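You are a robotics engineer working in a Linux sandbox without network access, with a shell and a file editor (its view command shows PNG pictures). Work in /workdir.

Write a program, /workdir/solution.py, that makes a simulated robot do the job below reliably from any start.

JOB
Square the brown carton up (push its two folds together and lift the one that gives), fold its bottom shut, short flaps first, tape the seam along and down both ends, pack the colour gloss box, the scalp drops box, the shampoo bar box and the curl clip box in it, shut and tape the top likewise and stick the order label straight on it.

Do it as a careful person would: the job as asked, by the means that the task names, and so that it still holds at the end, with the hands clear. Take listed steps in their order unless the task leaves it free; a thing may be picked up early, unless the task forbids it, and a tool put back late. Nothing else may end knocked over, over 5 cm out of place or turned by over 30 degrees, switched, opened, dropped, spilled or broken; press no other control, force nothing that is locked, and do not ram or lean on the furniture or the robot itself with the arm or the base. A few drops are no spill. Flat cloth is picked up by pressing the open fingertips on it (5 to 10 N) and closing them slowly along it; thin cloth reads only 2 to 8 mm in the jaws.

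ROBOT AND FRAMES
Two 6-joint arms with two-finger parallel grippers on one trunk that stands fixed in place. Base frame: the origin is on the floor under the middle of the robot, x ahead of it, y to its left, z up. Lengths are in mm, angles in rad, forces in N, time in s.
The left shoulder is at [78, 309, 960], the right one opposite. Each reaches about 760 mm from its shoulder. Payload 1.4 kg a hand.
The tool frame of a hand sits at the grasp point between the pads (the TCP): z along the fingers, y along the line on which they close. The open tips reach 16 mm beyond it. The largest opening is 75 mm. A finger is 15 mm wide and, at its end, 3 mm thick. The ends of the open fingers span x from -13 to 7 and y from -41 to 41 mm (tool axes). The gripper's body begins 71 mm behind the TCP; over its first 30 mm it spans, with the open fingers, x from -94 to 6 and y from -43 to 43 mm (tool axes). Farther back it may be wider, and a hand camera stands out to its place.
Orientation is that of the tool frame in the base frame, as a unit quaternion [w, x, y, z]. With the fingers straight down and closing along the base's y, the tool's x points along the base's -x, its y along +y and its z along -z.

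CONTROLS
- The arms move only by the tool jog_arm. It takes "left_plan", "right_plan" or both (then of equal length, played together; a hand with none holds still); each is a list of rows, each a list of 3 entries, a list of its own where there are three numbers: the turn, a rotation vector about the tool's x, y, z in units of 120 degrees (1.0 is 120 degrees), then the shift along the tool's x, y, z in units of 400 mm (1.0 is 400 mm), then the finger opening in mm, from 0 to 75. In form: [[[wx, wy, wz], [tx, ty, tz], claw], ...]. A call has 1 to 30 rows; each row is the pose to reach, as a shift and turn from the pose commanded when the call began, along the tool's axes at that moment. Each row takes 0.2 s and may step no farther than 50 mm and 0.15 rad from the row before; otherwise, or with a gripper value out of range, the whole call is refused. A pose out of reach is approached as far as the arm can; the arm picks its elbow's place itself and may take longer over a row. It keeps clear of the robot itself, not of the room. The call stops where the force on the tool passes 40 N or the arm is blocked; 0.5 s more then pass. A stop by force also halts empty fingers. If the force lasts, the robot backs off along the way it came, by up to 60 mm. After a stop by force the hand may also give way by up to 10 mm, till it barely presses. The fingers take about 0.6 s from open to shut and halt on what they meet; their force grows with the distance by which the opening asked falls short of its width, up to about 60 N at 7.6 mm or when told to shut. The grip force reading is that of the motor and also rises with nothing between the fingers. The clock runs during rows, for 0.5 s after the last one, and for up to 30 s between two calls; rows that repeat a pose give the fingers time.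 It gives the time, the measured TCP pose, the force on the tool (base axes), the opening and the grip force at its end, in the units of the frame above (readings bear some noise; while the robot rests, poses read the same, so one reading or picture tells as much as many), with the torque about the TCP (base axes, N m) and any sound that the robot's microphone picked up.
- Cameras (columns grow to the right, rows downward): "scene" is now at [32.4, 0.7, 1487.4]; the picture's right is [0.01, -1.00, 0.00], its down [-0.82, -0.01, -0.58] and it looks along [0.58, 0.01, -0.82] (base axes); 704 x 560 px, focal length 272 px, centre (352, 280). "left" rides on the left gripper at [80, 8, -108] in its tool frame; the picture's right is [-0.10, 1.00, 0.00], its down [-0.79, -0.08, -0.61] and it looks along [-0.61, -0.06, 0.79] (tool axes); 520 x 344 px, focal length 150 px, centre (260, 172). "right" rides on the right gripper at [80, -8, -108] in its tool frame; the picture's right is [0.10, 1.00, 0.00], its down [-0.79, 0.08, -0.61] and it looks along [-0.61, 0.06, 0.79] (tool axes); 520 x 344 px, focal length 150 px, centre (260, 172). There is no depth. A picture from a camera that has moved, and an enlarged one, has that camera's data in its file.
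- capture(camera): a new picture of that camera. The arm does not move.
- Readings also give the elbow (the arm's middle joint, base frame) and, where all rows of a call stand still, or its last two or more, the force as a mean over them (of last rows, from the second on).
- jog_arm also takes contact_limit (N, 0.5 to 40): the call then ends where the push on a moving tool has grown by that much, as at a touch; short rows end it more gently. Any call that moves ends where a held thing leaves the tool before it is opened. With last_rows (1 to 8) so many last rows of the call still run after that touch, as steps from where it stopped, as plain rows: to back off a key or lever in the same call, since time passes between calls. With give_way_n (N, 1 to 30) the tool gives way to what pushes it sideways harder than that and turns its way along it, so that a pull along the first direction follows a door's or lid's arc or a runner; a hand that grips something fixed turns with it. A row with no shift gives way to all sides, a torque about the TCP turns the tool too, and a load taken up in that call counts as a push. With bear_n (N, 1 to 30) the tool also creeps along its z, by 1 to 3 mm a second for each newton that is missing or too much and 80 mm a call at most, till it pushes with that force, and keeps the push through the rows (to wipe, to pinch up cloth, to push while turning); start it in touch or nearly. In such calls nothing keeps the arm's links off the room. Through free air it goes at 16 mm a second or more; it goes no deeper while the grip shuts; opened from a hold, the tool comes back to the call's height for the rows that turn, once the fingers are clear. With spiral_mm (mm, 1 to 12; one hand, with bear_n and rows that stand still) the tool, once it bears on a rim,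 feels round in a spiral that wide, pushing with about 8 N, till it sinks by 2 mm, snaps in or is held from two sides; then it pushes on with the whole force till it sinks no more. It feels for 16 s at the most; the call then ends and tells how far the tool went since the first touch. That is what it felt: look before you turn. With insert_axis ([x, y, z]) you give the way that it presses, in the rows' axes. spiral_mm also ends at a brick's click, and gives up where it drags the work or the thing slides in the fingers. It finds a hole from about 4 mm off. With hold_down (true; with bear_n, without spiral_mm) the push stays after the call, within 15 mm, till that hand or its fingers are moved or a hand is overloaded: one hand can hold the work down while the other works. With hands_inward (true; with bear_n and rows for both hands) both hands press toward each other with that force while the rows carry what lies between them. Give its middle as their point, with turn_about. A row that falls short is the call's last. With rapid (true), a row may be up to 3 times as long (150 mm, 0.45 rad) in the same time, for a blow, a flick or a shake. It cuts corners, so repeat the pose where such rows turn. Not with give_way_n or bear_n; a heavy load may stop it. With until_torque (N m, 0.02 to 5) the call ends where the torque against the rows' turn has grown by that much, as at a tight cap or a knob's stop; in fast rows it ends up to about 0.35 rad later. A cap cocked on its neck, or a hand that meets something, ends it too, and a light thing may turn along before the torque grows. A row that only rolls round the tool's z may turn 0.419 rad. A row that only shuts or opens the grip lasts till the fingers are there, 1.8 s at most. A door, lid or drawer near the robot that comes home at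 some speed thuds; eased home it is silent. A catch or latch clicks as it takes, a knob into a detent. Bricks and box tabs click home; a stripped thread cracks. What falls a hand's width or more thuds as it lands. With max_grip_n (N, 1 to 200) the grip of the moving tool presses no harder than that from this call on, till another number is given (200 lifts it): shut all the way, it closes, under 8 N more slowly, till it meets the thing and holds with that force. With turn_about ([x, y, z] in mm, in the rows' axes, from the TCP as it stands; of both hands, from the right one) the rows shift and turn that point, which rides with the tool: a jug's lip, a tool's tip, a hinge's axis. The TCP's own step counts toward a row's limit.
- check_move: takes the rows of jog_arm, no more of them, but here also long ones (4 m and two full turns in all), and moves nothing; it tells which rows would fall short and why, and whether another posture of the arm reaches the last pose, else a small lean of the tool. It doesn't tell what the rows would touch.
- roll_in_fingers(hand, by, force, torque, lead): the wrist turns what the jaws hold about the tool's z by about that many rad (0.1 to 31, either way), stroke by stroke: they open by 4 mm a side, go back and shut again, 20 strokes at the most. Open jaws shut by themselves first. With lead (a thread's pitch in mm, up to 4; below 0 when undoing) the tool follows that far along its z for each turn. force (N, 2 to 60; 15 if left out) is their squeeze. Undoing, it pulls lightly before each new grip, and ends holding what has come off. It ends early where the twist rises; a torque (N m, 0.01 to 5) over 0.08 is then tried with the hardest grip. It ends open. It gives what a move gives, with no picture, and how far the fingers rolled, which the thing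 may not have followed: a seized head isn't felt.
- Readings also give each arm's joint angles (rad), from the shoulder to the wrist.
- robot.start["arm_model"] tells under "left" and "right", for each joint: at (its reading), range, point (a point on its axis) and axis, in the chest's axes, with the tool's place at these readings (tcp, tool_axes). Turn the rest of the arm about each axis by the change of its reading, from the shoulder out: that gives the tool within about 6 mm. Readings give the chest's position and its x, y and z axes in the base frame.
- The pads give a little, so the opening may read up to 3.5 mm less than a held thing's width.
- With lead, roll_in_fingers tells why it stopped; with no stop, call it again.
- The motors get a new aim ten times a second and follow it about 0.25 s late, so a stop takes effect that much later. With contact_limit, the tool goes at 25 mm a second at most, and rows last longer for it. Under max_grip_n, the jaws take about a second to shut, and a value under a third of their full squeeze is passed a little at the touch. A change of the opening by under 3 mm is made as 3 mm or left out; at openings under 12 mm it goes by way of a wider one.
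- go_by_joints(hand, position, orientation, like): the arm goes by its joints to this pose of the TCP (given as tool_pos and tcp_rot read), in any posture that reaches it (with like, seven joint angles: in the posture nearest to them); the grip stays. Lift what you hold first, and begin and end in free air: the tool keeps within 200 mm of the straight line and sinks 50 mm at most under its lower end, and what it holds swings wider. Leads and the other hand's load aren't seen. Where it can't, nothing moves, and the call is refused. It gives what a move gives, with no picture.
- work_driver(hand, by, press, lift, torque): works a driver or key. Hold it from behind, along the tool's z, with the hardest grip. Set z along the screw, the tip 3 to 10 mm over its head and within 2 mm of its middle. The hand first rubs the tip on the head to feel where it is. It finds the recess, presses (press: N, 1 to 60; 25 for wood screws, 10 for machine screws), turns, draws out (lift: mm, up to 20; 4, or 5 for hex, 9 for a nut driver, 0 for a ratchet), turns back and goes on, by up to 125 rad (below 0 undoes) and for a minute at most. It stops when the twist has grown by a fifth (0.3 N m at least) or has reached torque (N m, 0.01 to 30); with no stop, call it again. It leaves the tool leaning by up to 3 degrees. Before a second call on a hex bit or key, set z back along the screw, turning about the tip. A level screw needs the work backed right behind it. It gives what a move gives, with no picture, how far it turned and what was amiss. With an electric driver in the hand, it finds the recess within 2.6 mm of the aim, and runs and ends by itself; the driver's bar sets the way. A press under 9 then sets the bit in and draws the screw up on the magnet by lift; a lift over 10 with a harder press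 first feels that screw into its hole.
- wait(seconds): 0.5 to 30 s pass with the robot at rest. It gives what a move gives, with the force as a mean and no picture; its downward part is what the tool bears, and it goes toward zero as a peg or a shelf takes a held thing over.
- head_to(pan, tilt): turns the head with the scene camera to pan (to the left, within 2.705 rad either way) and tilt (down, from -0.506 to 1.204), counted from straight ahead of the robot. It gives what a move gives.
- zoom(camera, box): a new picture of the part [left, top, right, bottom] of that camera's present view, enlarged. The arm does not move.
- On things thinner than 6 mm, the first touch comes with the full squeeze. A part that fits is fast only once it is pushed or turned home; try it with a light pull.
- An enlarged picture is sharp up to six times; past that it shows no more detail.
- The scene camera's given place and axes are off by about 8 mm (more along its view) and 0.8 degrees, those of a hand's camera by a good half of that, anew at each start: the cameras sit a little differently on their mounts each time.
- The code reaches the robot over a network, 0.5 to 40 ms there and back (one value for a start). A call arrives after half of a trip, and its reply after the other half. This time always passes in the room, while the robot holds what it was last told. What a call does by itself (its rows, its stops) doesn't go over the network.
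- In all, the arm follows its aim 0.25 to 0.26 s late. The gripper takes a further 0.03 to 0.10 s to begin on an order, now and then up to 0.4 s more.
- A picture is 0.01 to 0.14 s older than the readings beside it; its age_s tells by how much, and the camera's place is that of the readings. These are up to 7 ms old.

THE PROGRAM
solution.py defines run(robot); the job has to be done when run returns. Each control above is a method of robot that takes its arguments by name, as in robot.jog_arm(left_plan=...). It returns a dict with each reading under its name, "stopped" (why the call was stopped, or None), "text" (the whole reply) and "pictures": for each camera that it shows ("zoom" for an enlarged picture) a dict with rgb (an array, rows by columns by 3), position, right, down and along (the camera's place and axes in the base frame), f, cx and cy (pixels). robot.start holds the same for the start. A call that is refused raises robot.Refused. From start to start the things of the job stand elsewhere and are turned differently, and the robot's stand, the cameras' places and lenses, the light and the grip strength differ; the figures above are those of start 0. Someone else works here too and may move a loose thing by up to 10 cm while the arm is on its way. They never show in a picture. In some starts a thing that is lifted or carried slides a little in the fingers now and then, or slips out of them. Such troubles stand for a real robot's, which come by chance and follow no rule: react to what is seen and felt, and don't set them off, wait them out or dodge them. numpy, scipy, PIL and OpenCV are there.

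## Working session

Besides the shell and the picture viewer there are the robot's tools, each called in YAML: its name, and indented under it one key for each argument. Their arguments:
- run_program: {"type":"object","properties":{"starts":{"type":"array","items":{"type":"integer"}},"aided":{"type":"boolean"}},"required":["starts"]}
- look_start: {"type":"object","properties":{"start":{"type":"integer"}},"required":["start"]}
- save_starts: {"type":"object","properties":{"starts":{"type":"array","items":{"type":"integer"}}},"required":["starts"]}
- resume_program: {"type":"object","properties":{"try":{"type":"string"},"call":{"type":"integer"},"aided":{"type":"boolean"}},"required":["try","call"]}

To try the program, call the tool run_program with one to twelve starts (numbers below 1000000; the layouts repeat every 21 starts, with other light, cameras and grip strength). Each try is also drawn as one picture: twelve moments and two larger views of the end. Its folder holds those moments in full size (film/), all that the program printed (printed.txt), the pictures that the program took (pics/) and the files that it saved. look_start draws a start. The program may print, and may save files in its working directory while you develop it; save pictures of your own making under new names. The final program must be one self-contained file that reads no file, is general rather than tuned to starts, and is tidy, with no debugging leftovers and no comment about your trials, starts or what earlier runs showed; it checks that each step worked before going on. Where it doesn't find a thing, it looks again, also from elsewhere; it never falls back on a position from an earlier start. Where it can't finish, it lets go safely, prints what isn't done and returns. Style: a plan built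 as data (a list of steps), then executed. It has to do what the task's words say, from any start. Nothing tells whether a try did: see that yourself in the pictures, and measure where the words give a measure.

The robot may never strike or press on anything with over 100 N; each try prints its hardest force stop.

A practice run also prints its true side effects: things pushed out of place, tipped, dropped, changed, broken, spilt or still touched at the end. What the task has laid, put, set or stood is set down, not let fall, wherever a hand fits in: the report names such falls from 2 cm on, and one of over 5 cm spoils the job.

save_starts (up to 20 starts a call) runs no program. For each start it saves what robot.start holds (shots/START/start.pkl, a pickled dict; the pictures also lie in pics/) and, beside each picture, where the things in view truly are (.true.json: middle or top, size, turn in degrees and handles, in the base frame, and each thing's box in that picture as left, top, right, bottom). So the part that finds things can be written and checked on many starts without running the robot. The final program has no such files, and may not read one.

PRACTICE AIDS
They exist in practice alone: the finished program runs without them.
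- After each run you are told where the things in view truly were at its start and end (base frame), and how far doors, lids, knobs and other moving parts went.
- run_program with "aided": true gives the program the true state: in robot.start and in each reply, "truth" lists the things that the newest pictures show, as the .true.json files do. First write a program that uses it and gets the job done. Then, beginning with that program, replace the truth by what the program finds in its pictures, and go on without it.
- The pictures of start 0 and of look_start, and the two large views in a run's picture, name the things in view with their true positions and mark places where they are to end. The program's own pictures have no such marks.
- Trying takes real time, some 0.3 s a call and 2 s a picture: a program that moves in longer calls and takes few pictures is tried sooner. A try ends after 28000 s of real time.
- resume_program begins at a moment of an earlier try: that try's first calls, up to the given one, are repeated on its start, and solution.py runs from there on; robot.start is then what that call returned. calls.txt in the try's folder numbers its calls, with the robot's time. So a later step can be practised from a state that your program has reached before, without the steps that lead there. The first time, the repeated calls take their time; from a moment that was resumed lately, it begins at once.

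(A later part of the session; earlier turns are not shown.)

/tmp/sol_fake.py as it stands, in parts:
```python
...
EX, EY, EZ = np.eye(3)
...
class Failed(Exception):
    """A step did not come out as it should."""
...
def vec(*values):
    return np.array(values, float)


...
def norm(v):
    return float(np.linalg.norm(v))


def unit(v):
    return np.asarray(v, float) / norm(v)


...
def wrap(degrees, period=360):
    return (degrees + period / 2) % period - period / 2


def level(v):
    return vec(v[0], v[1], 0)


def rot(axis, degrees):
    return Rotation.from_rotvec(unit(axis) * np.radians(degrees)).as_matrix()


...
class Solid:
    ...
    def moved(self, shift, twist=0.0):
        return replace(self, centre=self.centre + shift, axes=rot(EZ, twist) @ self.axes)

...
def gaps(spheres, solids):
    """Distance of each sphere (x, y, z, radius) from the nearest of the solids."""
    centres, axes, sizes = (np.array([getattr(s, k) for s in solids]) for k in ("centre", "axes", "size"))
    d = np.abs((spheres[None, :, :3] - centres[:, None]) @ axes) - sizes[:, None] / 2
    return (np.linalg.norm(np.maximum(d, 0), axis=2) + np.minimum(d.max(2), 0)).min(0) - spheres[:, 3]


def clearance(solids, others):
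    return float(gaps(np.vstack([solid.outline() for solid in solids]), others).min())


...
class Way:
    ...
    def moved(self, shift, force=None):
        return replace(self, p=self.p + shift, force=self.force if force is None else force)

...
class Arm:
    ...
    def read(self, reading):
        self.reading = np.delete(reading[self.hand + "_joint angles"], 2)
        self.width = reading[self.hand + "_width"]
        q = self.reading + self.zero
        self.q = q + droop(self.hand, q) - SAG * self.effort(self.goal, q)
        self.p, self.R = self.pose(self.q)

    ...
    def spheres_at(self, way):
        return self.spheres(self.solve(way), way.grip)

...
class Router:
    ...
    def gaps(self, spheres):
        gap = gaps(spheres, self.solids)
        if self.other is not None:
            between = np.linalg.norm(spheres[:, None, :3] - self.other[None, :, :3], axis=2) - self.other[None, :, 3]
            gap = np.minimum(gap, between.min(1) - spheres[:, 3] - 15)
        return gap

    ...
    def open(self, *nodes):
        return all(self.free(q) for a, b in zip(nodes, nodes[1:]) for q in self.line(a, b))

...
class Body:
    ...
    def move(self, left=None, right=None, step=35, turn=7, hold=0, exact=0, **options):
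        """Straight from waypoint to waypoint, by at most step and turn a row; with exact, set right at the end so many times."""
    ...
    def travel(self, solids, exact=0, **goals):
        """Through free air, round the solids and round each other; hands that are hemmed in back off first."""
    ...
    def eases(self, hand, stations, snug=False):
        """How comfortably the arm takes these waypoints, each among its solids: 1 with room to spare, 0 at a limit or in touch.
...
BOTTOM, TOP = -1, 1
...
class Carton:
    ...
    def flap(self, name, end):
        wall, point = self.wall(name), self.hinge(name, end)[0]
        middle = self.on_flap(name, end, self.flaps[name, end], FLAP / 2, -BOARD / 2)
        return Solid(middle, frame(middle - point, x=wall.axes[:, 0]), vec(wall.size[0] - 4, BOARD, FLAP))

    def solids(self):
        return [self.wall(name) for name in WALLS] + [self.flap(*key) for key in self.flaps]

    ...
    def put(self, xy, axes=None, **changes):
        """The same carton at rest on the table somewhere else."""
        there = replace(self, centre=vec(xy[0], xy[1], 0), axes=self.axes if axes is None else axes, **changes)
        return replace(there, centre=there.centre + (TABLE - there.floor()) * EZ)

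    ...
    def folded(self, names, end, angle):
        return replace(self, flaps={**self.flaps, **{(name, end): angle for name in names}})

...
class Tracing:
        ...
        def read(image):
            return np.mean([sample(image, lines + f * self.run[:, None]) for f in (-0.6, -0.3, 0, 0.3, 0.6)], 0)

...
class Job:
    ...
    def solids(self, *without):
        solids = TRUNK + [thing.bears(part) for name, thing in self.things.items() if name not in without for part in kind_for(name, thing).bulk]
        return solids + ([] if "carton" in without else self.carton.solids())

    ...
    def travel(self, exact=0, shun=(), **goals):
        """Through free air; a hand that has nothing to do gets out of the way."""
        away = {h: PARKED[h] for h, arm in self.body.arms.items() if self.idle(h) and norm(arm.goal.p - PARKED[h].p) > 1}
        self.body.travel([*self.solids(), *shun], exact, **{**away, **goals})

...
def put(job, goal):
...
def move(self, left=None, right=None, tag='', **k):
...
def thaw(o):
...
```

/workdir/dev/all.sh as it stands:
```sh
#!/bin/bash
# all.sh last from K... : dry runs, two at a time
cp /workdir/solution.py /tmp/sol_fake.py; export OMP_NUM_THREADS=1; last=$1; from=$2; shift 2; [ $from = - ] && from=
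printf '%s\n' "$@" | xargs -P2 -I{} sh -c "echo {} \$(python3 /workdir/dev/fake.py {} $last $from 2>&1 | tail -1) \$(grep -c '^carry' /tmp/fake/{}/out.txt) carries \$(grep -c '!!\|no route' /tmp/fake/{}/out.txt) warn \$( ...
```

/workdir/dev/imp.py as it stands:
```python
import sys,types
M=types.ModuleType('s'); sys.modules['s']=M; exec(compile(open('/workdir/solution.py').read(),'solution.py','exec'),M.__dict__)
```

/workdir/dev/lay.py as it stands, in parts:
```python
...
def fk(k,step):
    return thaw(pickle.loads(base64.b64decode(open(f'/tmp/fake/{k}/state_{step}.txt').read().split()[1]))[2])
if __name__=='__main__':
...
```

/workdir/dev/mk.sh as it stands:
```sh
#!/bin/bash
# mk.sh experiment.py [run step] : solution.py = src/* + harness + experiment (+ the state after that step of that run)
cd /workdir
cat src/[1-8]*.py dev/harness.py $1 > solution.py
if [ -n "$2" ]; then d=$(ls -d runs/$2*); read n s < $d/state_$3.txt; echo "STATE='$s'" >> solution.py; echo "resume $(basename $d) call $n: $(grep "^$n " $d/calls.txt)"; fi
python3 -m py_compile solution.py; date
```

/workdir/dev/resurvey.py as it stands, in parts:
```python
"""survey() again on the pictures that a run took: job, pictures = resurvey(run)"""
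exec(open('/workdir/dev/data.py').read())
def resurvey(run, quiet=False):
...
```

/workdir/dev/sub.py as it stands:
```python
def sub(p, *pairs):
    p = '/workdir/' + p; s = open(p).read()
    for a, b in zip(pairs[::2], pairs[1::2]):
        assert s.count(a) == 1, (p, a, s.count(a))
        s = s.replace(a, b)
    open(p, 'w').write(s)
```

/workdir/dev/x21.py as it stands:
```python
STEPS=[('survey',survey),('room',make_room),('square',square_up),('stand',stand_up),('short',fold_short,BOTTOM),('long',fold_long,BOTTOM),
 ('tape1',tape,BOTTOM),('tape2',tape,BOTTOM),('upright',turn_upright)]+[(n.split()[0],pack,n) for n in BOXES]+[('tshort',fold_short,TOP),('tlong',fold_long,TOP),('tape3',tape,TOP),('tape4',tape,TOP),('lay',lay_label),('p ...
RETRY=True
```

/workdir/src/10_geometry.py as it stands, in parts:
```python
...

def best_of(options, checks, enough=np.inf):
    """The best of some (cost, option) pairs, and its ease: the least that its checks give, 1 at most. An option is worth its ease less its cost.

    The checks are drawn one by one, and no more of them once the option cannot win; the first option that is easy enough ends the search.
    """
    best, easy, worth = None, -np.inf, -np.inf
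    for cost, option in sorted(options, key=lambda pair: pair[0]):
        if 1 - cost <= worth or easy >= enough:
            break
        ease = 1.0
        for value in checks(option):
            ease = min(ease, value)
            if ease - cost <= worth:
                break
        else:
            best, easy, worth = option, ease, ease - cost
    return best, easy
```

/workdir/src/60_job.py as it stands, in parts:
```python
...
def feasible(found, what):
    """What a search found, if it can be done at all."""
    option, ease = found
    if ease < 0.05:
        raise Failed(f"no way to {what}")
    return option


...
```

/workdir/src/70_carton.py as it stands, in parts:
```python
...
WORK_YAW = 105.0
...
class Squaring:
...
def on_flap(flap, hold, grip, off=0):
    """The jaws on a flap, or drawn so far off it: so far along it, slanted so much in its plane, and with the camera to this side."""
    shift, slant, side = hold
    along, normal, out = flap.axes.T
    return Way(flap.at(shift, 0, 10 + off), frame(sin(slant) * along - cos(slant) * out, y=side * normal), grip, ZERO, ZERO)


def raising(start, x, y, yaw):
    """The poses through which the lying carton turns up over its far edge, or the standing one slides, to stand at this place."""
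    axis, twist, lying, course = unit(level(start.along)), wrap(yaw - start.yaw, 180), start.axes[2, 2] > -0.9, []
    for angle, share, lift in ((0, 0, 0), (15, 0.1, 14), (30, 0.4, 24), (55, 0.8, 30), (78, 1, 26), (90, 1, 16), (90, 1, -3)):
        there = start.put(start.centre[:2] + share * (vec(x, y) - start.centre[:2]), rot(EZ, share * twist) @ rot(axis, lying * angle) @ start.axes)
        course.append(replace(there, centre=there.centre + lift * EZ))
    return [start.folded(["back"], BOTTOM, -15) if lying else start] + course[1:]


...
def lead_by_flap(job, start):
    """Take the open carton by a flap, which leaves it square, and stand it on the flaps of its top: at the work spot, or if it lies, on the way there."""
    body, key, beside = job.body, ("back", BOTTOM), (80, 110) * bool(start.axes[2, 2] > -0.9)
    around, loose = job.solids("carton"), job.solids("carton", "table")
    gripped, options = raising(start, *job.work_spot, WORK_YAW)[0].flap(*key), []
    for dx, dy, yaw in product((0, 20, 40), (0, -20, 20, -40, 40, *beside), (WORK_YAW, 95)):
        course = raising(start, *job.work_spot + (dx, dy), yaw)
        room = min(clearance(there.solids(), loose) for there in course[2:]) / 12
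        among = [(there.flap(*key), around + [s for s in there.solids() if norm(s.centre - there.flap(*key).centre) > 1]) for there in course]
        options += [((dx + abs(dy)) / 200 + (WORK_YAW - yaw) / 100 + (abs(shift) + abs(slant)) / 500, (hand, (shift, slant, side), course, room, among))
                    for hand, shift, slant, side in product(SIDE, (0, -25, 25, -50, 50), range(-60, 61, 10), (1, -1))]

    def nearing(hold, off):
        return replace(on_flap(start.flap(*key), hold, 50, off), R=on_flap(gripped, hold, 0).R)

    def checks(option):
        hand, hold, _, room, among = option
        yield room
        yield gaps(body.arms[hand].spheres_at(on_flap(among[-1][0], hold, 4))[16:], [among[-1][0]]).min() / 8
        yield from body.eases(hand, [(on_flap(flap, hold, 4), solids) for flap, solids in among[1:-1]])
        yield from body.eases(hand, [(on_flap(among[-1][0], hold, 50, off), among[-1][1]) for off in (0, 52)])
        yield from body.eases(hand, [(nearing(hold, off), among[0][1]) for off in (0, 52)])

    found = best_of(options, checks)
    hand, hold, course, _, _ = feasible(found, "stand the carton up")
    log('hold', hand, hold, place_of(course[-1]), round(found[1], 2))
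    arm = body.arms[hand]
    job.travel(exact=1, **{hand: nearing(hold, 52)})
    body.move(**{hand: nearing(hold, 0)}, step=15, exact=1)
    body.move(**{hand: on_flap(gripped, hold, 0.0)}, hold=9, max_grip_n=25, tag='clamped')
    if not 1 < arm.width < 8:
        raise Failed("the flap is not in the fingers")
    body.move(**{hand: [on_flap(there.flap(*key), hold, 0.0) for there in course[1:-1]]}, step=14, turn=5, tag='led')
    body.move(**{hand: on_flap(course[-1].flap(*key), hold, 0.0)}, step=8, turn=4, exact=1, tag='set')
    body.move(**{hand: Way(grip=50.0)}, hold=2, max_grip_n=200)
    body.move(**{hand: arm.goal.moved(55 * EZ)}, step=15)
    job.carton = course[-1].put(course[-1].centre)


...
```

```bash
cd /workdir; cat > /tmp/e.py <<'EOF'
exec(open('/workdir/dev/sub.py').read())
sub('src/70_carton.py',
'''def raising(start, x, y, yaw):
    """The poses through which the lying carton turns up over its far edge, or the standing one slides, to stand at this place."""
    axis, twist, lying, course = unit(level(start.along)), wrap(yaw - start.yaw, 180), start.axes[2, 2] > -0.9, []
    for angle, share, lift in ((0, 0, 0), (15, 0.1, 14), (30, 0.4, 24), (55, 0.8, 30), (78, 1, 26), (90, 1, 16), (90, 1, -3)):
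        there = start.put(start.centre[:2] + share * (vec(x, y) - start.centre[:2]), rot(EZ, share * twist) @ rot(axis, lying * angle) @ start.axes)
        course.append(replace(there, centre=there.centre + lift * EZ))
    return [start.folded(["back"], BOTTOM, -15) if lying else start] + course[1:]
''','''def raising(start, xy, yaw, rising):
    """The poses through which the carton is led to this place; a rising one turns up over its far edge on the way.

    While it lies, its upper flap is bent up a little, so that the hand is clear of the robot.
    """
    axis, twist, course = unit(level(start.along)), wrap(yaw - start.yaw, 180), []
    for angle, share, lift in ((0, 0, 0), (15, 0.1, 14), (30, 0.4, 24), (55, 0.8, 30), (78, 1, 26), (90, 1, 16), (90, 1, -3)):
        there = start.put(start.centre[:2] + share * (xy - start.centre[:2]), rot(EZ, share * twist) @ rot(axis, rising * angle) @ start.axes)
        there = replace(there, centre=there.centre + lift * EZ)
        course.append(there.folded(["back"], BOTTOM, -15) if abs(there.axes[2, 2]) < 0.1 else there)
    return course
''',
'''    """Take the open carton by a flap, which leaves it square, and stand it on the flaps of its top: at the work spot, or if it lies, on the way there."""
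    body, key, beside = job.body, ("back", BOTTOM), (80, 110) * bool(start.axes[2, 2] > -0.9)
''','''    """Take the open carton by a flap, which leaves it square, and stand it on the flaps of its top at the work spot.

    Where no hold reaches through all of that, it is only slid there as it lies.
    """
    body, key, lying = job.body, ("back", BOTTOM), start.axes[2, 2] > -0.9
''',
'''    gripped, options = raising(start, *job.work_spot, WORK_YAW)[0].flap(*key), []
    for dx, dy, yaw in product((0, 20, 40), (0, -20, 20, -40, 40, *beside), (WORK_YAW, 95)):
        course = raising(start, *job.work_spot + (dx, dy), yaw)
''','''    gripped, options = raising(start, job.work_spot, WORK_YAW, lying)[0].flap(*key), []
    for dx, dy, yaw, rising in product((0, 20, 40), (0, -20, 20, -40, 40), (WORK_YAW, 95), {lying, False}):
        course = raising(start, job.work_spot + (dx + 40 * (lying and not rising), dy), yaw, rising)
        cost = (dx + abs(dy)) / 200 + (WORK_YAW - yaw) / 100 + 0.7 * (lying and not rising)
''',
'''        options += [((dx + abs(dy)) / 200 + (WORK_YAW - yaw) / 100 + (abs(shift) + abs(slant)) / 500, (hand, (shift, slant, side), course, room, among))
''','''        options += [(cost + (abs(shift) + abs(slant)) / 500, (hand, (shift, slant, side), course, room, among))
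''',
'''    body.move(**{hand: arm.goal.moved(55 * EZ)}, step=15)
    job.carton = course[-1].put(course[-1].centre)
''','''    body.move(**{hand: on_flap(course[-1].flap(*key), hold, 50, 55)}, step=15)
    job.carton = course[-1].put(course[-1].centre, flaps=start.flaps)
''',
'''    arm = body.arms[hand]
    job.travel(exact=1, **{hand: nearing(hold, 52)})''','''    job.travel(exact=1, **{hand: nearing(hold, 52)})''',
'''    if not 1 < arm.width < 8:
        raise Failed("the flap is not in the fingers")''','''    if not 1 < body.arms[hand].width < 8:
        raise Failed("the flap is not in the fingers")''')
EOF
python3 /tmp/e.py; dev/mk.sh dev/x21.py; time dev/all.sh stand square 1; grep "hold\|aim\|!!" /tmp/fake/1/out.txt | cut -c1-200
```

```text
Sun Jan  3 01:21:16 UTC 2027
1 failed in stand 0 carries 0 warn solution.Failed: no way to stand the carton up
    hand, hold, course, _, _ = feasible(found, "stand the carton up")
real	0m10.689s
user	0m10.398s
sys	0m0.088s
```

```bash
cd /workdir; cat > /tmp/t5.py <<'EOF'
exec(open('/workdir/dev/data.py').read())
import s as S, base64
S.log=lambda *a:None
def st(k,step): return thaw(pickle.loads(base64.b64decode(open(f'/tmp/fake/{k}/state_{step}.txt').read().split()[1]))[2])
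job=st(1,'square'); start=job.carton; body=job.body; key=('back',BOTTOM)
around=job.solids('carton'); loose=job.solids('carton','table')
for dx,dy,yaw in product((40,70,100),(-40,0,40,80),(105,90,80)):
  course=raising(start,job.work_spot+(dx,dy),yaw,False); gr=course[0].flap(*key)
  room = min(clearance(there.solids(), loose) for there in course[2:]) / 12
  among=[(t.flap(*key), around+[s for s in t.solids() if norm(s.centre-t.flap(*key).centre)>1]) for t in course]
  rows=[]
  for hand,shift,slant,side in product(['left','right'],range(-50,76,50),range(-20,61,10),(1,-1)):
    hold=(shift,slant,side)
    palm=gaps(body.arms[hand].spheres_at(on_flap(among[-1][0],hold,4))[16:],[among[-1][0]]).min()/8
    near=[min(body.eases(hand,[(replace(on_flap(start.flap(*key),hold,50,off),R=on_flap(gr,hold,0).R),among[0][1])])) for off in (0,52)]
    if min(near)<0: continue
    way=[min(body.eases(hand,[(on_flap(f,hold,4),s)])) for f,s in among[1:-1]]
    end=[min(body.eases(hand,[(on_flap(among[-1][0],hold,50,off),among[-1][1])])) for off in (0,52)]
    rows.append((min(palm,*near,*way,*end),hand,hold,round(palm,2),np.round(near,2).tolist(),np.round(way,2).tolist(),np.round(end,2).tolist()))
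  r=max(rows); print(dx,dy,yaw,round(room,2),round(r[0],2),*r[1:])
EOF
python3 /tmp/t5.py
```

```text
40 -40 105 2.99 0.25 left (50, 30, 1) 0.79 [1.03, 0.66] [1.52, 1.4, 0.98, 1.12, 1.13] [1.16, 0.25]
40 -40 90 1.29 0.4 left (-50, -10, 1) 2.93 [1.57, 0.92] [1.71, 1.38, 1.09, 1.0, 1.0] [1.0, 0.4]
40 -40 80 -0.21 0.75 left (-50, 10, 1) 4.84 [1.15, 0.85] [1.57, 2.29, 1.93, 1.61, 1.6] [1.61, 0.75]
40 0 105 6.17 0.33 left (50, 20, 1) 3.32 [1.48, 0.36] [1.91, 1.15, 0.99, 1.18, 1.19] [1.22, 0.33]
40 0 90 4.62 0.5 left (-50, 20, 1) 4.6 [0.68, 0.5] [1.23, 1.89, 2.23, 1.7, 1.66] [1.6, 0.82]
40 0 80 2.87 0.88 left (-50, 0, 1) 4.75 [1.64, 0.94] [1.93, 2.24, 1.95, 1.69, 1.68] [1.66, 0.88]
40 40 105 7.05 0.43 left (50, 30, 1) 0.79 [1.03, 0.66] [1.52, 1.52, 1.33, 1.34, 1.32] [1.3, 0.43]
40 40 90 7.73 0.85 left (-50, 10, 1) 4.84 [1.15, 0.85] [1.52, 2.08, 2.18, 1.85, 1.79] [1.71, 0.89]
40 40 80 6.2 0.94 left (-50, 0, 1) 4.75 [1.64, 0.94] [1.88, 2.29, 2.14, 2.07, 2.07] [2.05, 1.33]
40 80 105 5.93 0.57 left (0, 10, 1) 4.84 [1.59, 0.61] [2.06, 1.86, 1.36, 1.22, 1.22] [1.22, 0.57]
40 80 90 6.26 0.94 left (-50, 0, 1) 4.75 [1.64, 0.94] [1.88, 2.05, 1.69, 1.53, 1.53] [1.53, 1.06]
40 80 80 7.07 0.94 left (-50, 0, 1) 4.75 [1.64, 0.94] [1.82, 2.08, 2.24, 2.19, 2.19] [2.19, 1.49]
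70 -40 105 2.4 0.66 left (50, 30, 1) 0.79 [1.03, 0.66] [1.52, 1.52, 1.38, 0.87, 0.92] [0.99, 0.81]
70 -40 90 1.4 0.92 left (-50, -10, 1) 2.93 [1.57, 0.92] [1.73, 1.45, 1.17, 1.07, 1.07] [1.07, 0.93]
70 -40 80 0.44 0.94 left (-50, 0, 1) 4.75 [1.64, 0.94] [2.0, 2.29, 2.01, 2.06, 2.05] [1.99, 1.08]
70 0 105 5.66 0.66 left (50, 30, 1) 0.79 [1.03, 0.66] [1.52, 1.52, 1.52, 1.52, 1.52] [1.52, 0.77]
70 0 90 4.65 0.94 left (-50, 0, 1) 4.75 [1.64, 0.94] [2.0, 2.05, 1.69, 1.54, 1.54] [1.54, 0.96]
70 0 80 3.41 0.94 left (-50, 0, 1) 4.75 [1.64, 0.94] [1.94, 2.34, 2.22, 2.16, 2.16] [2.16, 1.39]
70 40 105 6.62 0.94 left (-50, 0, 1) 4.75 [1.64, 0.94] [2.04, 1.69, 1.16, 1.0, 1.0] [1.0, 0.96]
70 40 90 7.45 0.94 left (-50, 0, 1) 4.75 [1.64, 0.94] [1.95, 2.09, 1.77, 1.62, 1.62] [1.62, 1.15]
70 40 80 6.65 0.94 left (-50, 0, 1) 4.75 [1.64, 0.94] [1.89, 2.36, 2.32, 2.28, 2.28] [2.28, 1.95]
70 80 105 4.56 0.94 left (-50, 0, 1) 4.75 [1.64, 0.94] [1.98, 1.74, 1.21, 1.04, 1.04] [1.04, 0.96]
70 80 90 5.64 0.94 left (-50, 0, 1) 4.75 [1.64, 0.94] [1.89, 2.15, 1.86, 1.73, 1.73] [1.73, 1.41]
70 80 80 6.85 0.94 left (-50, 0, 1) 4.75 [1.64, 0.94] [1.84, 2.14, 2.43, 2.42, 2.42] [2.38, 2.06]
100 -40 105 1.8 0.85 left (-50, 10, 1) 4.84 [1.15, 0.85] [1.73, 2.27, 1.58, 1.31, 1.31] [1.31, 1.11]
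100 -40 90 1.18 0.94 left (-50, 0, 1) 4.75 [1.64, 0.94] [2.07, 2.09, 1.76, 1.61, 1.61] [1.61, 1.26]
100 -40 80 0.57 0.94 left (-50, 0, 1) 4.75 [1.64, 0.94] [2.01, 2.38, 2.28, 2.24, 2.24] [2.24, 1.72]
100 0 105 4.98 0.85 left (-50, 10, 1) 4.84 [1.15, 0.85] [1.68, 2.32, 1.65, 1.37, 1.37] [1.37, 1.15]
100 0 90 4.47 0.94 left (-50, 0, 1) 4.75 [1.64, 0.94] [2.02, 2.13, 1.83, 1.69, 1.69] [1.69, 1.43]
100 0 80 3.86 0.94 left (-50, 0, 1) 4.75 [1.64, 0.94] [1.96, 2.43, 2.38, 2.35, 2.35] [2.35, 1.95]
100 40 105 5.15 0.94 left (-50, 0, 1) 4.75 [1.64, 0.94] [2.05, 1.78, 1.26, 1.08, 1.08] [1.08, 0.97]
100 40 90 7.05 0.94 left (-50, 0, 1) 4.75 [1.64, 0.94] [1.96, 2.19, 1.92, 1.79, 1.79] [1.79, 1.51]
100 40 80 5.7 0.94 left (-50, 0, 1) 4.75 [1.64, 0.94] [1.91, 2.42, 2.49, 2.48, 2.48] [2.48, 2.17]
100 80 105 3.43 0.94 left (-50, 0, 1) 4.75 [1.64, 0.94] [2.0, 1.82, 1.32, 1.13, 1.13] [1.13, 0.99]
100 80 90 5.64 0.94 left (-50, 0, 1) 4.75 [1.64, 0.94] [1.91, 2.25, 2.02, 1.91, 1.91] [1.91, 1.6]
100 80 80 5.72 0.94 left (-50, 0, 1) 4.75 [1.64, 0.94] [1.85, 2.21, 2.51, 2.5, 2.5] [2.35, 2.3]
```

```bash
cd /workdir; cat > /tmp/e.py <<'EOF'
exec(open('/workdir/dev/sub.py').read())
sub('src/10_geometry.py',
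'''    """The best of some (cost, option) pairs, and its ease: the least that its checks give, 1 at most. An option is worth its ease less its cost.

''','''    """The best of some (cost, option) pairs, and its ease: the least that its checks give, 1 at most.

    An option is worth its ease less its cost, and much less if it can barely be done.
''',
'''            ease = min(ease, value)
            if ease - cost <= worth:''','''            ease = min(ease, value - (value < BARELY))
            if ease - cost <= worth:''',
'''def best_of(''','''BARELY = 0.05


def best_of(''')
sub('src/60_job.py', 'if ease < 0.05:', 'if ease < BARELY:')
sub('src/70_carton.py', 'dx + 40 * (lying and not rising)', 'dx + 60 * (lying and not rising)')
EOF
python3 /tmp/e.py; dev/mk.sh dev/x21.py; time dev/all.sh stand square 1; grep "hold\|aim\|!!" /tmp/fake/1/out.txt | cut -c1-200
```

```text
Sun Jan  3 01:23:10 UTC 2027
1 0 carries 1 warn == stand done #66 t=37.5 cpu=15.9
hold left (-50, 0, 1) [ 498.3 -150.    95. ] 0.94
hold left (-50, 40, 1) [ 418.3 -110.   105. ] 1.0
real	0m16.400s
user	0m16.334s
sys	0m0.046s
```

```bash
cd /workdir; (dev/all.sh - - 1 0 2 3 4 5 6 7 8 9 10 11 12 13 14 15 16 17 18 19 > /tmp/all.txt 2>&1 &) ; sleep 5
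```

```text
(no output)
```

run_program:
  starts: [45,46,47,48,49,50,51,52,53,54,55,56]
  aided: true

```text
start 45: the program ran to its end; ended at 1746 s after 902 calls; force stops 0; side effects: none; picture: runs/096_start45/film.png
truly, at the start (base frame, mm): brown carton middle [495.0, -185.0, 742.0], turned -103.0 degrees; colour gloss box middle [488.0, 277.0, 758.0], turned 65.0 degrees; brown carton inside top [454.0, -175.0, 818.0], turned -103.0 degrees; scalp drops box middle [476.0, 134.0, 758.0], turned -114.0 degrees; shampoo bar box middle [467.0, 16.0, 755.0], turned -26.0 degrees; curl clip box middle [562.0, 51.0, 752.0], turned 84.0 degrees; order label middle [680.0, 132.0, 815.0], turned -98.0 degrees; brown carton front bottom flap middle [411.0, -165.0, 742.0], turned to 0.0 degrees (shut 90.0, open 0.0); brown carton back bottom flap middle [377.0, -311.0, 751.0], turned to 0.0 degrees (shut 90.0, open 0.0); brown carton left bottom flap middle [422.0, -132.0, 748.0], turned to 0.0 degrees (shut 90.0, open 0.0); brown carton back wall middle [461.0, -331.0, 751.0], turned to 178.0 degrees (shut 90.0, open 0.0); brown carton left wall middle [503.0, -151.0, 748.0], turned to 2.0 degrees (shut 90.0, open 0.0); brown carton front top flap middle [579.0, -205.0, 742.0], turned to 0.0 degrees (shut 90.0, open 0.0); brown carton left top flap middle [583.0, -169.0, 748.0], turned to 0.0 degrees (shut 90.0, open 0.0); brown carton back top flap middle [545.0, -351.0, 751.0], turned to 0.0 degrees (shut 90.0, open 0.0)
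truly, at the end (base frame, mm): brown carton middle [353.0, -166.0, 790.0], turned 106.0 degrees; colour gloss box middle [471.0, -176.0, 765.0], turned 15.0 degrees; brown carton inside top [427.0, -145.0, 748.0], turned 106.0 degrees; scalp drops box middle [422.0, -197.0, 765.0], turned -165.0 degrees; shampoo bar box middle [481.0, -189.0, 798.0], turned 14.0 degrees; curl clip box middle [420.0, -208.0, 796.0], turned 16.0 degrees; order label middle [680.0, 132.0, 815.0], turned -98.0 degrees; brown carton front top flap middle [382.0, -158.0, 862.0], turned to 51.5 degrees (shut 90.0, open 0.0); brown carton front bottom flap middle [390.0, -156.0, 742.0], turned to 90.0 degrees (shut 90.0, open 0.0); brown carton right top flap middle [406.0, -75.0, 834.0], turned to 90.8 degrees (shut 90.0, open 0.0); brown carton left top flap middle [448.0, -216.0, 836.0], turned to 86.7 degrees (shut 90.0, open 0.0); brown carton right wall middle [396.0, -38.0, 790.0], turned to 90.3 degrees (shut 90.0, open 0.0); brown carton left bottom flap middle [448.0, -216.0, 745.0], turned to 89.7 degrees (shut 90.0, open 0.0); brown carton back bottom flap middle [465.0, -135.0, 742.0], turned to 90.0 degrees (shut 90.0, open 0.0); brown carton left wall middle [458.0, -253.0, 790.0], turned to 90.3 degrees (shut 90.0, open 0.0); brown carton back wall middle [501.0, -124.0, 790.0], turned to 89.7 degrees (shut 90.0, open 0.0)
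truly, parts that move: brown carton front bottom flap turns from 90 (shut) to 0 (open) degrees: 0 at the start, -1.5 to 90.7 on the way, 90 at the end; brown carton back bottom flap turns from 90 (shut) to 0 (open) degrees: 0 at the start, -9.5 to 90.6 on the way, 90 at the end; brown carton left bottom flap turns from 90 (shut) to 0 (open) degrees: 0 at the start, -0.2 to 156.8 on the way, 89.7 at the end; brown carton back wall turns from 90 (shut) to 0 (open) degrees: 178 at the start, 45 to 178 on the way, 89.7 at the end; brown carton left wall turns from 90 (shut) to 0 (open) degrees: 2 at the start, 2 to 135 on the way, 90.3 at the end; brown carton front top flap turns from 90 (shut) to 0 (open) degrees: 0 at the start, -0.9 to 90.4 on the way, 51.5 at the end; brown carton left top flap turns from 90 (shut) to 0 (open) degrees: 0 at the start, -4.6 to 105.6 on the way, 86.7 at the end; brown carton back top flap turns from 90 (shut) to 0 (open) degrees: 0 at the start, -3.2 to 2.7 on the way, -1.5 at the end
tlong: the arms are in each other's way
failed in tlong

start 46: the program ran to its end; ended at 2382 s after 1207 calls; force stops 0; side effects: none; picture: runs/096_start46/film.png
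truly, at the start (base frame, mm): brown carton middle [405.0, -169.0, 742.0], turned -85.0 degrees; colour gloss box middle [386.0, 136.0, 758.0], turned -1.0 degrees; brown carton inside top [363.0, -173.0, 818.0], turned -85.0 degrees; scalp drops box middle [468.0, 182.0, 758.0], turned -17.0 degrees; shampoo bar box middle [321.0, 13.0, 755.0], turned 166.0 degrees; curl clip box middle [482.0, 10.0, 752.0], turned -38.0 degrees; order label middle [587.0, 136.0, 815.0], turned -80.0 degrees; brown carton left bottom flap middle [319.0, -141.0, 748.0], turned to 0.0 degrees (shut 90.0, open 0.0); brown carton front bottom flap middle [319.0, -177.0, 742.0], turned to 0.0 degrees (shut 90.0, open 0.0); brown carton left wall middle [402.0, -134.0, 748.0], turned to 2.0 degrees (shut 90.0, open 0.0); brown carton back bottom flap middle [332.0, -326.0, 751.0], turned to 0.0 degrees (shut 90.0, open 0.0); brown carton left top flap middle [484.0, -127.0, 748.0], turned to 0.0 degrees (shut 90.0, open 0.0); brown carton front top flap middle [491.0, -161.0, 742.0], turned to 0.0 degrees (shut 90.0, open 0.0); brown carton back wall middle [418.0, -318.0, 751.0], turned to 178.0 degrees (shut 90.0, open 0.0); brown carton back top flap middle [504.0, -311.0, 751.0], turned to 0.0 degrees (shut 90.0, open 0.0); carton leaflet middle [695.0, -249.0, 873.0], turned -95.0 degrees
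truly, at the end (base frame, mm): brown carton middle [515.0, -130.0, 790.0], turned -76.0 degrees; colour gloss box middle [402.0, -121.0, 765.0], turned -166.0 degrees; scalp drops box middle [453.0, -104.0, 765.0], turned 14.0 degrees; shampoo bar box middle [391.0, -103.0, 798.0], turned 12.0 degrees; curl clip box middle [451.0, -90.0, 796.0], turned -165.0 degrees; order label middle [399.0, -151.0, 840.0], turned 14.0 degrees; red tape gun middle [492.0, -573.0, 769.0], turned 6.0 degrees; brown carton right wall middle [469.0, -261.0, 790.0], turned to 87.7 degrees (shut 90.0, open 0.0); brown carton right top flap middle [458.0, -224.0, 834.0], turned to 89.8 degrees (shut 90.0, open 0.0); carton leaflet middle [695.0, -249.0, 873.0], turned -95.0 degrees; brown carton back wall middle [368.0, -174.0, 790.0], turned to 92.3 degrees (shut 90.0, open 0.0); brown carton back top flap middle [405.0, -165.0, 838.0], turned to 90.1 degrees (shut 90.0, open 0.0); brown carton back bottom flap middle [405.0, -165.0, 742.0], turned to 90.0 degrees (shut 90.0, open 0.0)
truly, parts that move: brown carton left bottom flap turns from 90 (shut) to 0 (open) degrees: 0 at the start, 0 to 153.9 on the way, 89.7 at the end; brown carton front bottom flap turns from 90 (shut) to 0 (open) degrees: 0 at the start, 0 to 90.4 on the way, 90 at the end; brown carton left wall turns from 90 (shut) to 0 (open) degrees: 2 at the start, 2 to 135 on the way, 87.7 at the end; brown carton back bottom flap turns from 90 (shut) to 0 (open) degrees: 0 at the start, -8.7 to 90.3 on the way, 90 at the end; brown carton left top flap turns from 90 (shut) to 0 (open) degrees: 0 at the start, -5.3 to 105.6 on the way, 89.7 at the end; brown carton front top flap turns from 90 (shut) to 0 (open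) degrees: 0 at the start, -1.5 to 90.4 on the way, 90 at the end; brown carton back wall turns from 90 (shut) to 0 (open) degrees: 178 at the start, 45 to 178 on the way, 92.3 at the end; brown carton back top flap turns from 90 (shut) to 0 (open) degrees: 0 at the start, -2.6 to 90.1 on the way, 90.1 at the end

start 47: the program ran to its end; ended at 2676 s after 1370 calls; force stops 1, the hardest at 40 N; side effects: none; picture: runs/096_start47/film.png
truly, at the start (base frame, mm): colour gloss box middle [418.0, 140.0, 758.0], turned 25.0 degrees; brown carton inside top [498.0, -195.0, 818.0], turned -90.0 degrees; scalp drops box middle [589.0, 105.0, 758.0], turned -161.0 degrees; shampoo bar box middle [448.0, 21.0, 755.0], turned 2.0 degrees; curl clip box middle [545.0, -49.0, 752.0], turned -74.0 degrees; order label middle [690.0, 30.0, 815.0], turned -90.0 degrees; brown carton left bottom flap middle [458.0, -160.0, 748.0], turned to 0.0 degrees (shut 90.0, open 0.0); brown carton front bottom flap middle [454.0, -195.0, 742.0], turned to 0.0 degrees (shut 90.0, open 0.0); brown carton back bottom flap middle [454.0, -345.0, 751.0], turned to 0.0 degrees (shut 90.0, open 0.0); brown carton left wall middle [540.0, -160.0, 748.0], turned to 2.0 degrees (shut 90.0, open 0.0); brown carton back wall middle [540.0, -345.0, 751.0], turned to 178.0 degrees (shut 90.0, open 0.0); brown carton left top flap middle [622.0, -160.0, 748.0], turned to 0.0 degrees (shut 90.0, open 0.0); brown carton back top flap middle [626.0, -345.0, 751.0], turned to 0.0 degrees (shut 90.0, open 0.0)
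truly, at the end (base frame, mm): brown carton middle [489.0, -97.0, 790.0], turned -46.0 degrees; scalp drops box middle [418.0, -103.0, 765.0], turned 44.0 degrees; shampoo bar box middle [366.0, -136.0, 798.0], turned -136.0 degrees; curl clip box middle [413.0, -88.0, 796.0], turned 44.0 degrees; order label middle [459.0, -135.0, 840.0], turned -137.0 degrees; red tape gun middle [556.0, -587.0, 769.0], turned 9.0 degrees; brown carton right wall middle [514.0, -233.0, 790.0], turned to 87.7 degrees (shut 90.0, open 0.0); brown carton right top flap middle [487.0, -207.0, 833.0], turned to 91.9 degrees (shut 90.0, open 0.0); brown carton back wall middle [383.0, -208.0, 790.0], turned to 92.3 degrees (shut 90.0, open 0.0); brown carton back top flap middle [411.0, -182.0, 838.0], turned to 90.2 degrees (shut 90.0, open 0.0)
truly, parts that move: brown carton left bottom flap turns from 90 (shut) to 0 (open) degrees: 0 at the start, 0 to 152.8 on the way, 89.7 at the end; brown carton front bottom flap turns from 90 (shut) to 0 (open) degrees: 0 at the start, -1.4 to 90.4 on the way, 90 at the end; brown carton back bottom flap turns from 90 (shut) to 0 (open) degrees: 0 at the start, -9.5 to 90.4 on the way, 90 at the end; brown carton left wall turns from 90 (shut) to 0 (open) degrees: 2 at the start, 2 to 135 on the way, 87.7 at the end; brown carton back wall turns from 90 (shut) to 0 (open) degrees: 178 at the start, 45 to 178 on the way, 92.3 at the end; brown carton left top flap turns from 90 (shut) to 0 (open) degrees: 0 at the start, 0 to 106 on the way, 90 at the end; brown carton back top flap turns from 90 (shut) to 0 (open) degrees: 0 at the start, -3.2 to 90.3 on the way, 90.2 at the end; brown carton front top flap turns from 90 (shut) to 0 (open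) degrees: 0 at the start, -1.2 to 90.4 on the way, 90.3 at the end
long: the arms are in each other's way
tlong: a hand has run into something or lost its hold

start 48: the program ran to its end; ended at 2576 s after 1323 calls; force stops 1, the hardest at 40 N; side effects: none; picture: runs/096_start48/film.png
truly, at the start (base frame, mm): brown carton middle [493.0, -239.0, 742.0], turned -95.0 degrees; colour gloss box middle [466.0, 107.0, 758.0], turned 167.0 degrees; brown carton inside top [451.0, -236.0, 818.0], turned -95.0 degrees; scalp drops box middle [386.0, 150.0, 758.0], turned -171.0 degrees; shampoo bar box middle [567.0, 94.0, 755.0], turned 136.0 degrees; curl clip box middle [550.0, -59.0, 752.0], turned -37.0 degrees; order label middle [712.0, 76.0, 815.0], turned -123.0 degrees; brown carton left bottom flap middle [414.0, -198.0, 748.0], turned to 0.0 degrees (shut 90.0, open 0.0); brown carton front bottom flap middle [407.0, -233.0, 742.0], turned to 0.0 degrees (shut 90.0, open 0.0); brown carton back bottom flap middle [395.0, -382.0, 751.0], turned to 0.0 degrees (shut 90.0, open 0.0); brown carton left wall middle [496.0, -204.0, 748.0], turned to 2.0 degrees (shut 90.0, open 0.0); brown carton back wall middle [481.0, -389.0, 751.0], turned to 178.0 degrees (shut 90.0, open 0.0); brown carton left top flap middle [578.0, -211.0, 748.0], turned to 0.0 degrees (shut 90.0, open 0.0); brown carton front top flap middle [579.0, -246.0, 742.0], turned to 0.0 degrees (shut 90.0, open 0.0); brown carton back top flap middle [567.0, -396.0, 751.0], turned to 0.0 degrees (shut 90.0, open 0.0)
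truly, at the end (base frame, mm): brown carton middle [519.0, -117.0, 790.0], turned -74.0 degrees; colour gloss box middle [406.0, -108.0, 765.0], turned 15.0 degrees; brown carton inside top [445.0, -138.0, 748.0], turned -74.0 degrees; scalp drops box middle [456.0, -87.0, 765.0], turned 15.0 degrees; shampoo bar box middle [394.0, -91.0, 798.0], turned -168.0 degrees; curl clip box middle [458.0, -78.0, 796.0], turned 14.0 degrees; order label middle [476.0, -137.0, 840.0], turned -165.0 degrees; red tape gun middle [579.0, -602.0, 769.0], turned 14.0 degrees; brown carton right wall middle [476.0, -247.0, 790.0], turned to 89.1 degrees (shut 90.0, open 0.0); brown carton right top flap middle [465.0, -211.0, 834.0], turned to 90.0 degrees (shut 90.0, open 0.0)
truly, parts that move: brown carton left bottom flap turns from 90 (shut) to 0 (open) degrees: 0 at the start, 0 to 155 on the way, 89.7 at the end; brown carton front bottom flap turns from 90 (shut) to 0 (open) degrees: 0 at the start, -3 to 90.6 on the way, 90 at the end; brown carton back bottom flap turns from 90 (shut) to 0 (open) degrees: 0 at the start, -9.3 to 90.5 on the way, 90 at the end; brown carton left wall turns from 90 (shut) to 0 (open) degrees: 2 at the start, 2 to 135 on the way, 89.1 at the end; brown carton back wall turns from 90 (shut) to 0 (open) degrees: 178 at the start, 45 to 178 on the way, 90.9 at the end; brown carton left top flap turns from 90 (shut) to 0 (open) degrees: 0 at the start, -1.4 to 105.8 on the way, 90 at the end; brown carton front top flap turns from 90 (shut) to 0 (open) degrees: 0 at the start, -1.3 to 90.4 on the way, 90.3 at the end; brown carton back top flap turns from 90 (shut) to 0 (open) degrees: 0 at the start, -2.5 to 90.3 on the way, 90.2 at the end
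tape1: a hand has run into something or lost its hold

start 49: the program ran to its end; ended at 2407 s after 1228 calls; force stops 0; side effects: none; picture: runs/096_start49/film.png
truly, at the start (base frame, mm): brown carton middle [364.0, -80.0, 742.0], turned -71.0 degrees; colour gloss box middle [395.0, 281.0, 758.0], turned -11.0 degrees; brown carton inside top [324.0, -93.0, 818.0], turned -71.0 degrees; scalp drops box middle [313.0, 119.0, 758.0], turned -169.0 degrees; shampoo bar box middle [514.0, 159.0, 755.0], turned 76.0 degrees; curl clip box middle [416.0, 136.0, 752.0], turned 53.0 degrees; order label middle [622.0, 126.0, 815.0], turned -110.0 degrees; brown carton left bottom flap middle [275.0, -73.0, 748.0], turned to 0.0 degrees (shut 90.0, open 0.0); brown carton front bottom flap middle [283.0, -108.0, 742.0], turned to 0.0 degrees (shut 90.0, open 0.0); brown carton left wall middle [353.0, -46.0, 748.0], turned to 2.0 degrees (shut 90.0, open 0.0); brown carton back bottom flap middle [331.0, -249.0, 751.0], turned to 0.0 degrees (shut 90.0, open 0.0); brown carton left top flap middle [431.0, -20.0, 748.0], turned to 0.0 degrees (shut 90.0, open 0.0); brown carton front top flap middle [446.0, -52.0, 742.0], turned to 0.0 degrees (shut 90.0, open 0.0); brown carton back wall middle [413.0, -222.0, 751.0], turned to 178.0 degrees (shut 90.0, open 0.0); brown carton back top flap middle [494.0, -194.0, 751.0], turned to 0.0 degrees (shut 90.0, open 0.0)
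truly, at the end (base frame, mm): brown carton middle [501.0, -124.0, 790.0], turned -78.0 degrees; colour gloss box middle [384.0, -105.0, 765.0], turned 12.0 degrees; brown carton inside top [426.0, -140.0, 748.0], turned -78.0 degrees; scalp drops box middle [437.0, -96.0, 765.0], turned 9.0 degrees; shampoo bar box middle [376.0, -89.0, 798.0], turned -172.0 degrees; curl clip box middle [441.0, -73.0, 796.0], turned -166.0 degrees; order label middle [464.0, -138.0, 840.0], turned -168.0 degrees; red tape gun middle [457.0, -515.0, 769.0], turned 12.0 degrees; brown carton right wall middle [449.0, -248.0, 790.0], turned to 91.4 degrees (shut 90.0, open 0.0); brown carton right top flap middle [442.0, -210.0, 832.0], turned to 93.6 degrees (shut 90.0, open 0.0); brown carton back wall middle [350.0, -152.0, 790.0], turned to 88.6 degrees (shut 90.0, open 0.0); brown carton back top flap middle [387.0, -144.0, 838.0], turned to 90.1 degrees (shut 90.0, open 0.0); brown carton back bottom flap middle [387.0, -144.0, 742.0], turned to 90.0 degrees (shut 90.0, open 0.0); brown carton front top flap middle [464.0, -132.0, 838.0], turned to 90.3 degrees (shut 90.0, open 0.0); brown carton front bottom flap middle [464.0, -132.0, 742.0], turned to 90.0 degrees (shut 90.0, open 0.0); carton leaflet middle [748.0, -244.0, 873.0], turned -87.0 degrees
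truly, parts that move: brown carton left bottom flap turns from 90 (shut) to 0 (open) degrees: 0 at the start, -0.1 to 156.4 on the way, 89.7 at the end; brown carton front bottom flap turns from 90 (shut) to 0 (open) degrees: 0 at the start, -2.1 to 90.5 on the way, 90 at the end; brown carton left wall turns from 90 (shut) to 0 (open) degrees: 2 at the start, 2 to 135 on the way, 91.4 at the end; brown carton back bottom flap turns from 90 (shut) to 0 (open) degrees: 0 at the start, -11.3 to 90.4 on the way, 90 at the end; brown carton left top flap turns from 90 (shut) to 0 (open) degrees: 0 at the start, -6.9 to 105.3 on the way, 90 at the end; brown carton front top flap turns from 90 (shut) to 0 (open) degrees: 0 at the start, -0.9 to 90.5 on the way, 90.3 at the end; brown carton back wall turns from 90 (shut) to 0 (open) degrees: 178 at the start, 45 to 178 on the way, 88.6 at the end; brown carton back top flap turns from 90 (shut) to 0 (open) degrees: 0 at the start, -13.9 to 90.3 on the way, 90.1 at the end

start 50: the program ran to its end; ended at 2422 s after 1253 calls; force stops 0; side effects: none; picture: runs/096_start50/film.png
truly, at the start (base frame, mm): brown carton middle [499.0, -73.0, 742.0], turned -94.0 degrees; colour gloss box middle [548.0, 307.0, 758.0], turned -98.0 degrees; brown carton inside top [457.0, -70.0, 818.0], turned -94.0 degrees; scalp drops box middle [446.0, 135.0, 758.0], turned -71.0 degrees; shampoo bar box middle [627.0, 165.0, 755.0], turned 176.0 degrees; curl clip box middle [608.0, 66.0, 752.0], turned 165.0 degrees; order label middle [714.0, 124.0, 815.0], turned -100.0 degrees; brown carton front bottom flap middle [413.0, -68.0, 742.0], turned to 0.0 degrees (shut 90.0, open 0.0); brown carton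 left bottom flap middle [419.0, -33.0, 748.0], turned to 0.0 degrees (shut 90.0, open 0.0); brown carton back bottom flap middle [404.0, -217.0, 751.0], turned to 0.0 degrees (shut 90.0, open 0.0); brown carton left wall middle [501.0, -38.0, 748.0], turned to 2.0 degrees (shut 90.0, open 0.0); brown carton back wall middle [490.0, -222.0, 751.0], turned to 178.0 degrees (shut 90.0, open 0.0); brown carton left top flap middle [583.0, -43.0, 748.0], turned to 0.0 degrees (shut 90.0, open 0.0); brown carton back top flap middle [576.0, -228.0, 751.0], turned to 0.0 degrees (shut 90.0, open 0.0)
truly, at the end (base frame, mm): brown carton middle [528.0, -106.0, 790.0], turned -74.0 degrees; colour gloss box middle [416.0, -101.0, 765.0], turned 17.0 degrees; scalp drops box middle [464.0, -78.0, 765.0], turned 15.0 degrees; shampoo bar box middle [403.0, -83.0, 798.0], turned 13.0 degrees; curl clip box middle [466.0, -66.0, 796.0], turned -164.0 degrees; order label middle [486.0, -127.0, 840.0], turned -164.0 degrees
truly, parts that move: brown carton front bottom flap turns from 90 (shut) to 0 (open) degrees: 0 at the start, -2.1 to 90.4 on the way, 90 at the end; brown carton left bottom flap turns from 90 (shut) to 0 (open) degrees: 0 at the start, 0 to 153.7 on the way, 89.7 at the end; brown carton back bottom flap turns from 90 (shut) to 0 (open) degrees: 0 at the start, -9.5 to 90.4 on the way, 90 at the end; brown carton left wall turns from 90 (shut) to 0 (open) degrees: 2 at the start, 2 to 135 on the way, 87.6 at the end; brown carton back wall turns from 90 (shut) to 0 (open) degrees: 178 at the start, 45 to 178 on the way, 92.4 at the end; brown carton left top flap turns from 90 (shut) to 0 (open) degrees: 0 at the start, -3.5 to 105.6 on the way, 89.9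 at the end; brown carton back top flap turns from 90 (shut) to 0 (open) degrees: 0 at the start, -4 to 90.3 on the way, 90.2 at the end; brown carton front top flap turns from 90 (shut) to 0 (open) degrees: 0 at the start, -1.3 to 90.4 on the way, 90.3 at the end

start 51: the program ran to its end; ended at 2536 s after 1320 calls; force stops 1, the hardest at 40 N; side effects: none; picture: runs/096_start51/film.png
truly, at the start (base frame, mm): colour gloss box middle [542.0, 198.0, 758.0], turned 113.0 degrees; brown carton inside top [498.0, -145.0, 818.0], turned -90.0 degrees; scalp drops box middle [455.0, 95.0, 758.0], turned -90.0 degrees; shampoo bar box middle [383.0, 22.0, 755.0], turned -166.0 degrees; curl clip box middle [595.0, 79.0, 752.0], turned -109.0 degrees; order label middle [690.0, 80.0, 815.0], turned -90.0 degrees; brown carton front bottom flap middle [454.0, -145.0, 742.0], turned to 0.0 degrees (shut 90.0, open 0.0); brown carton back bottom flap middle [454.0, -295.0, 751.0], turned to 0.0 degrees (shut 90.0, open 0.0); brown carton left bottom flap middle [458.0, -110.0, 748.0], turned to 0.0 degrees (shut 90.0, open 0.0); brown carton back wall middle [540.0, -295.0, 751.0], turned to 178.0 degrees (shut 90.0, open 0.0); brown carton left wall middle [540.0, -110.0, 748.0], turned to 2.0 degrees (shut 90.0, open 0.0); brown carton front top flap middle [626.0, -145.0, 742.0], turned to 0.0 degrees (shut 90.0, open 0.0); brown carton back top flap middle [626.0, -295.0, 751.0], turned to 0.0 degrees (shut 90.0, open 0.0); brown carton left top flap middle [622.0, -110.0, 748.0], turned to 0.0 degrees (shut 90.0, open 0.0); red tape gun middle [564.0, -536.0, 769.0], turned 10.0 degrees
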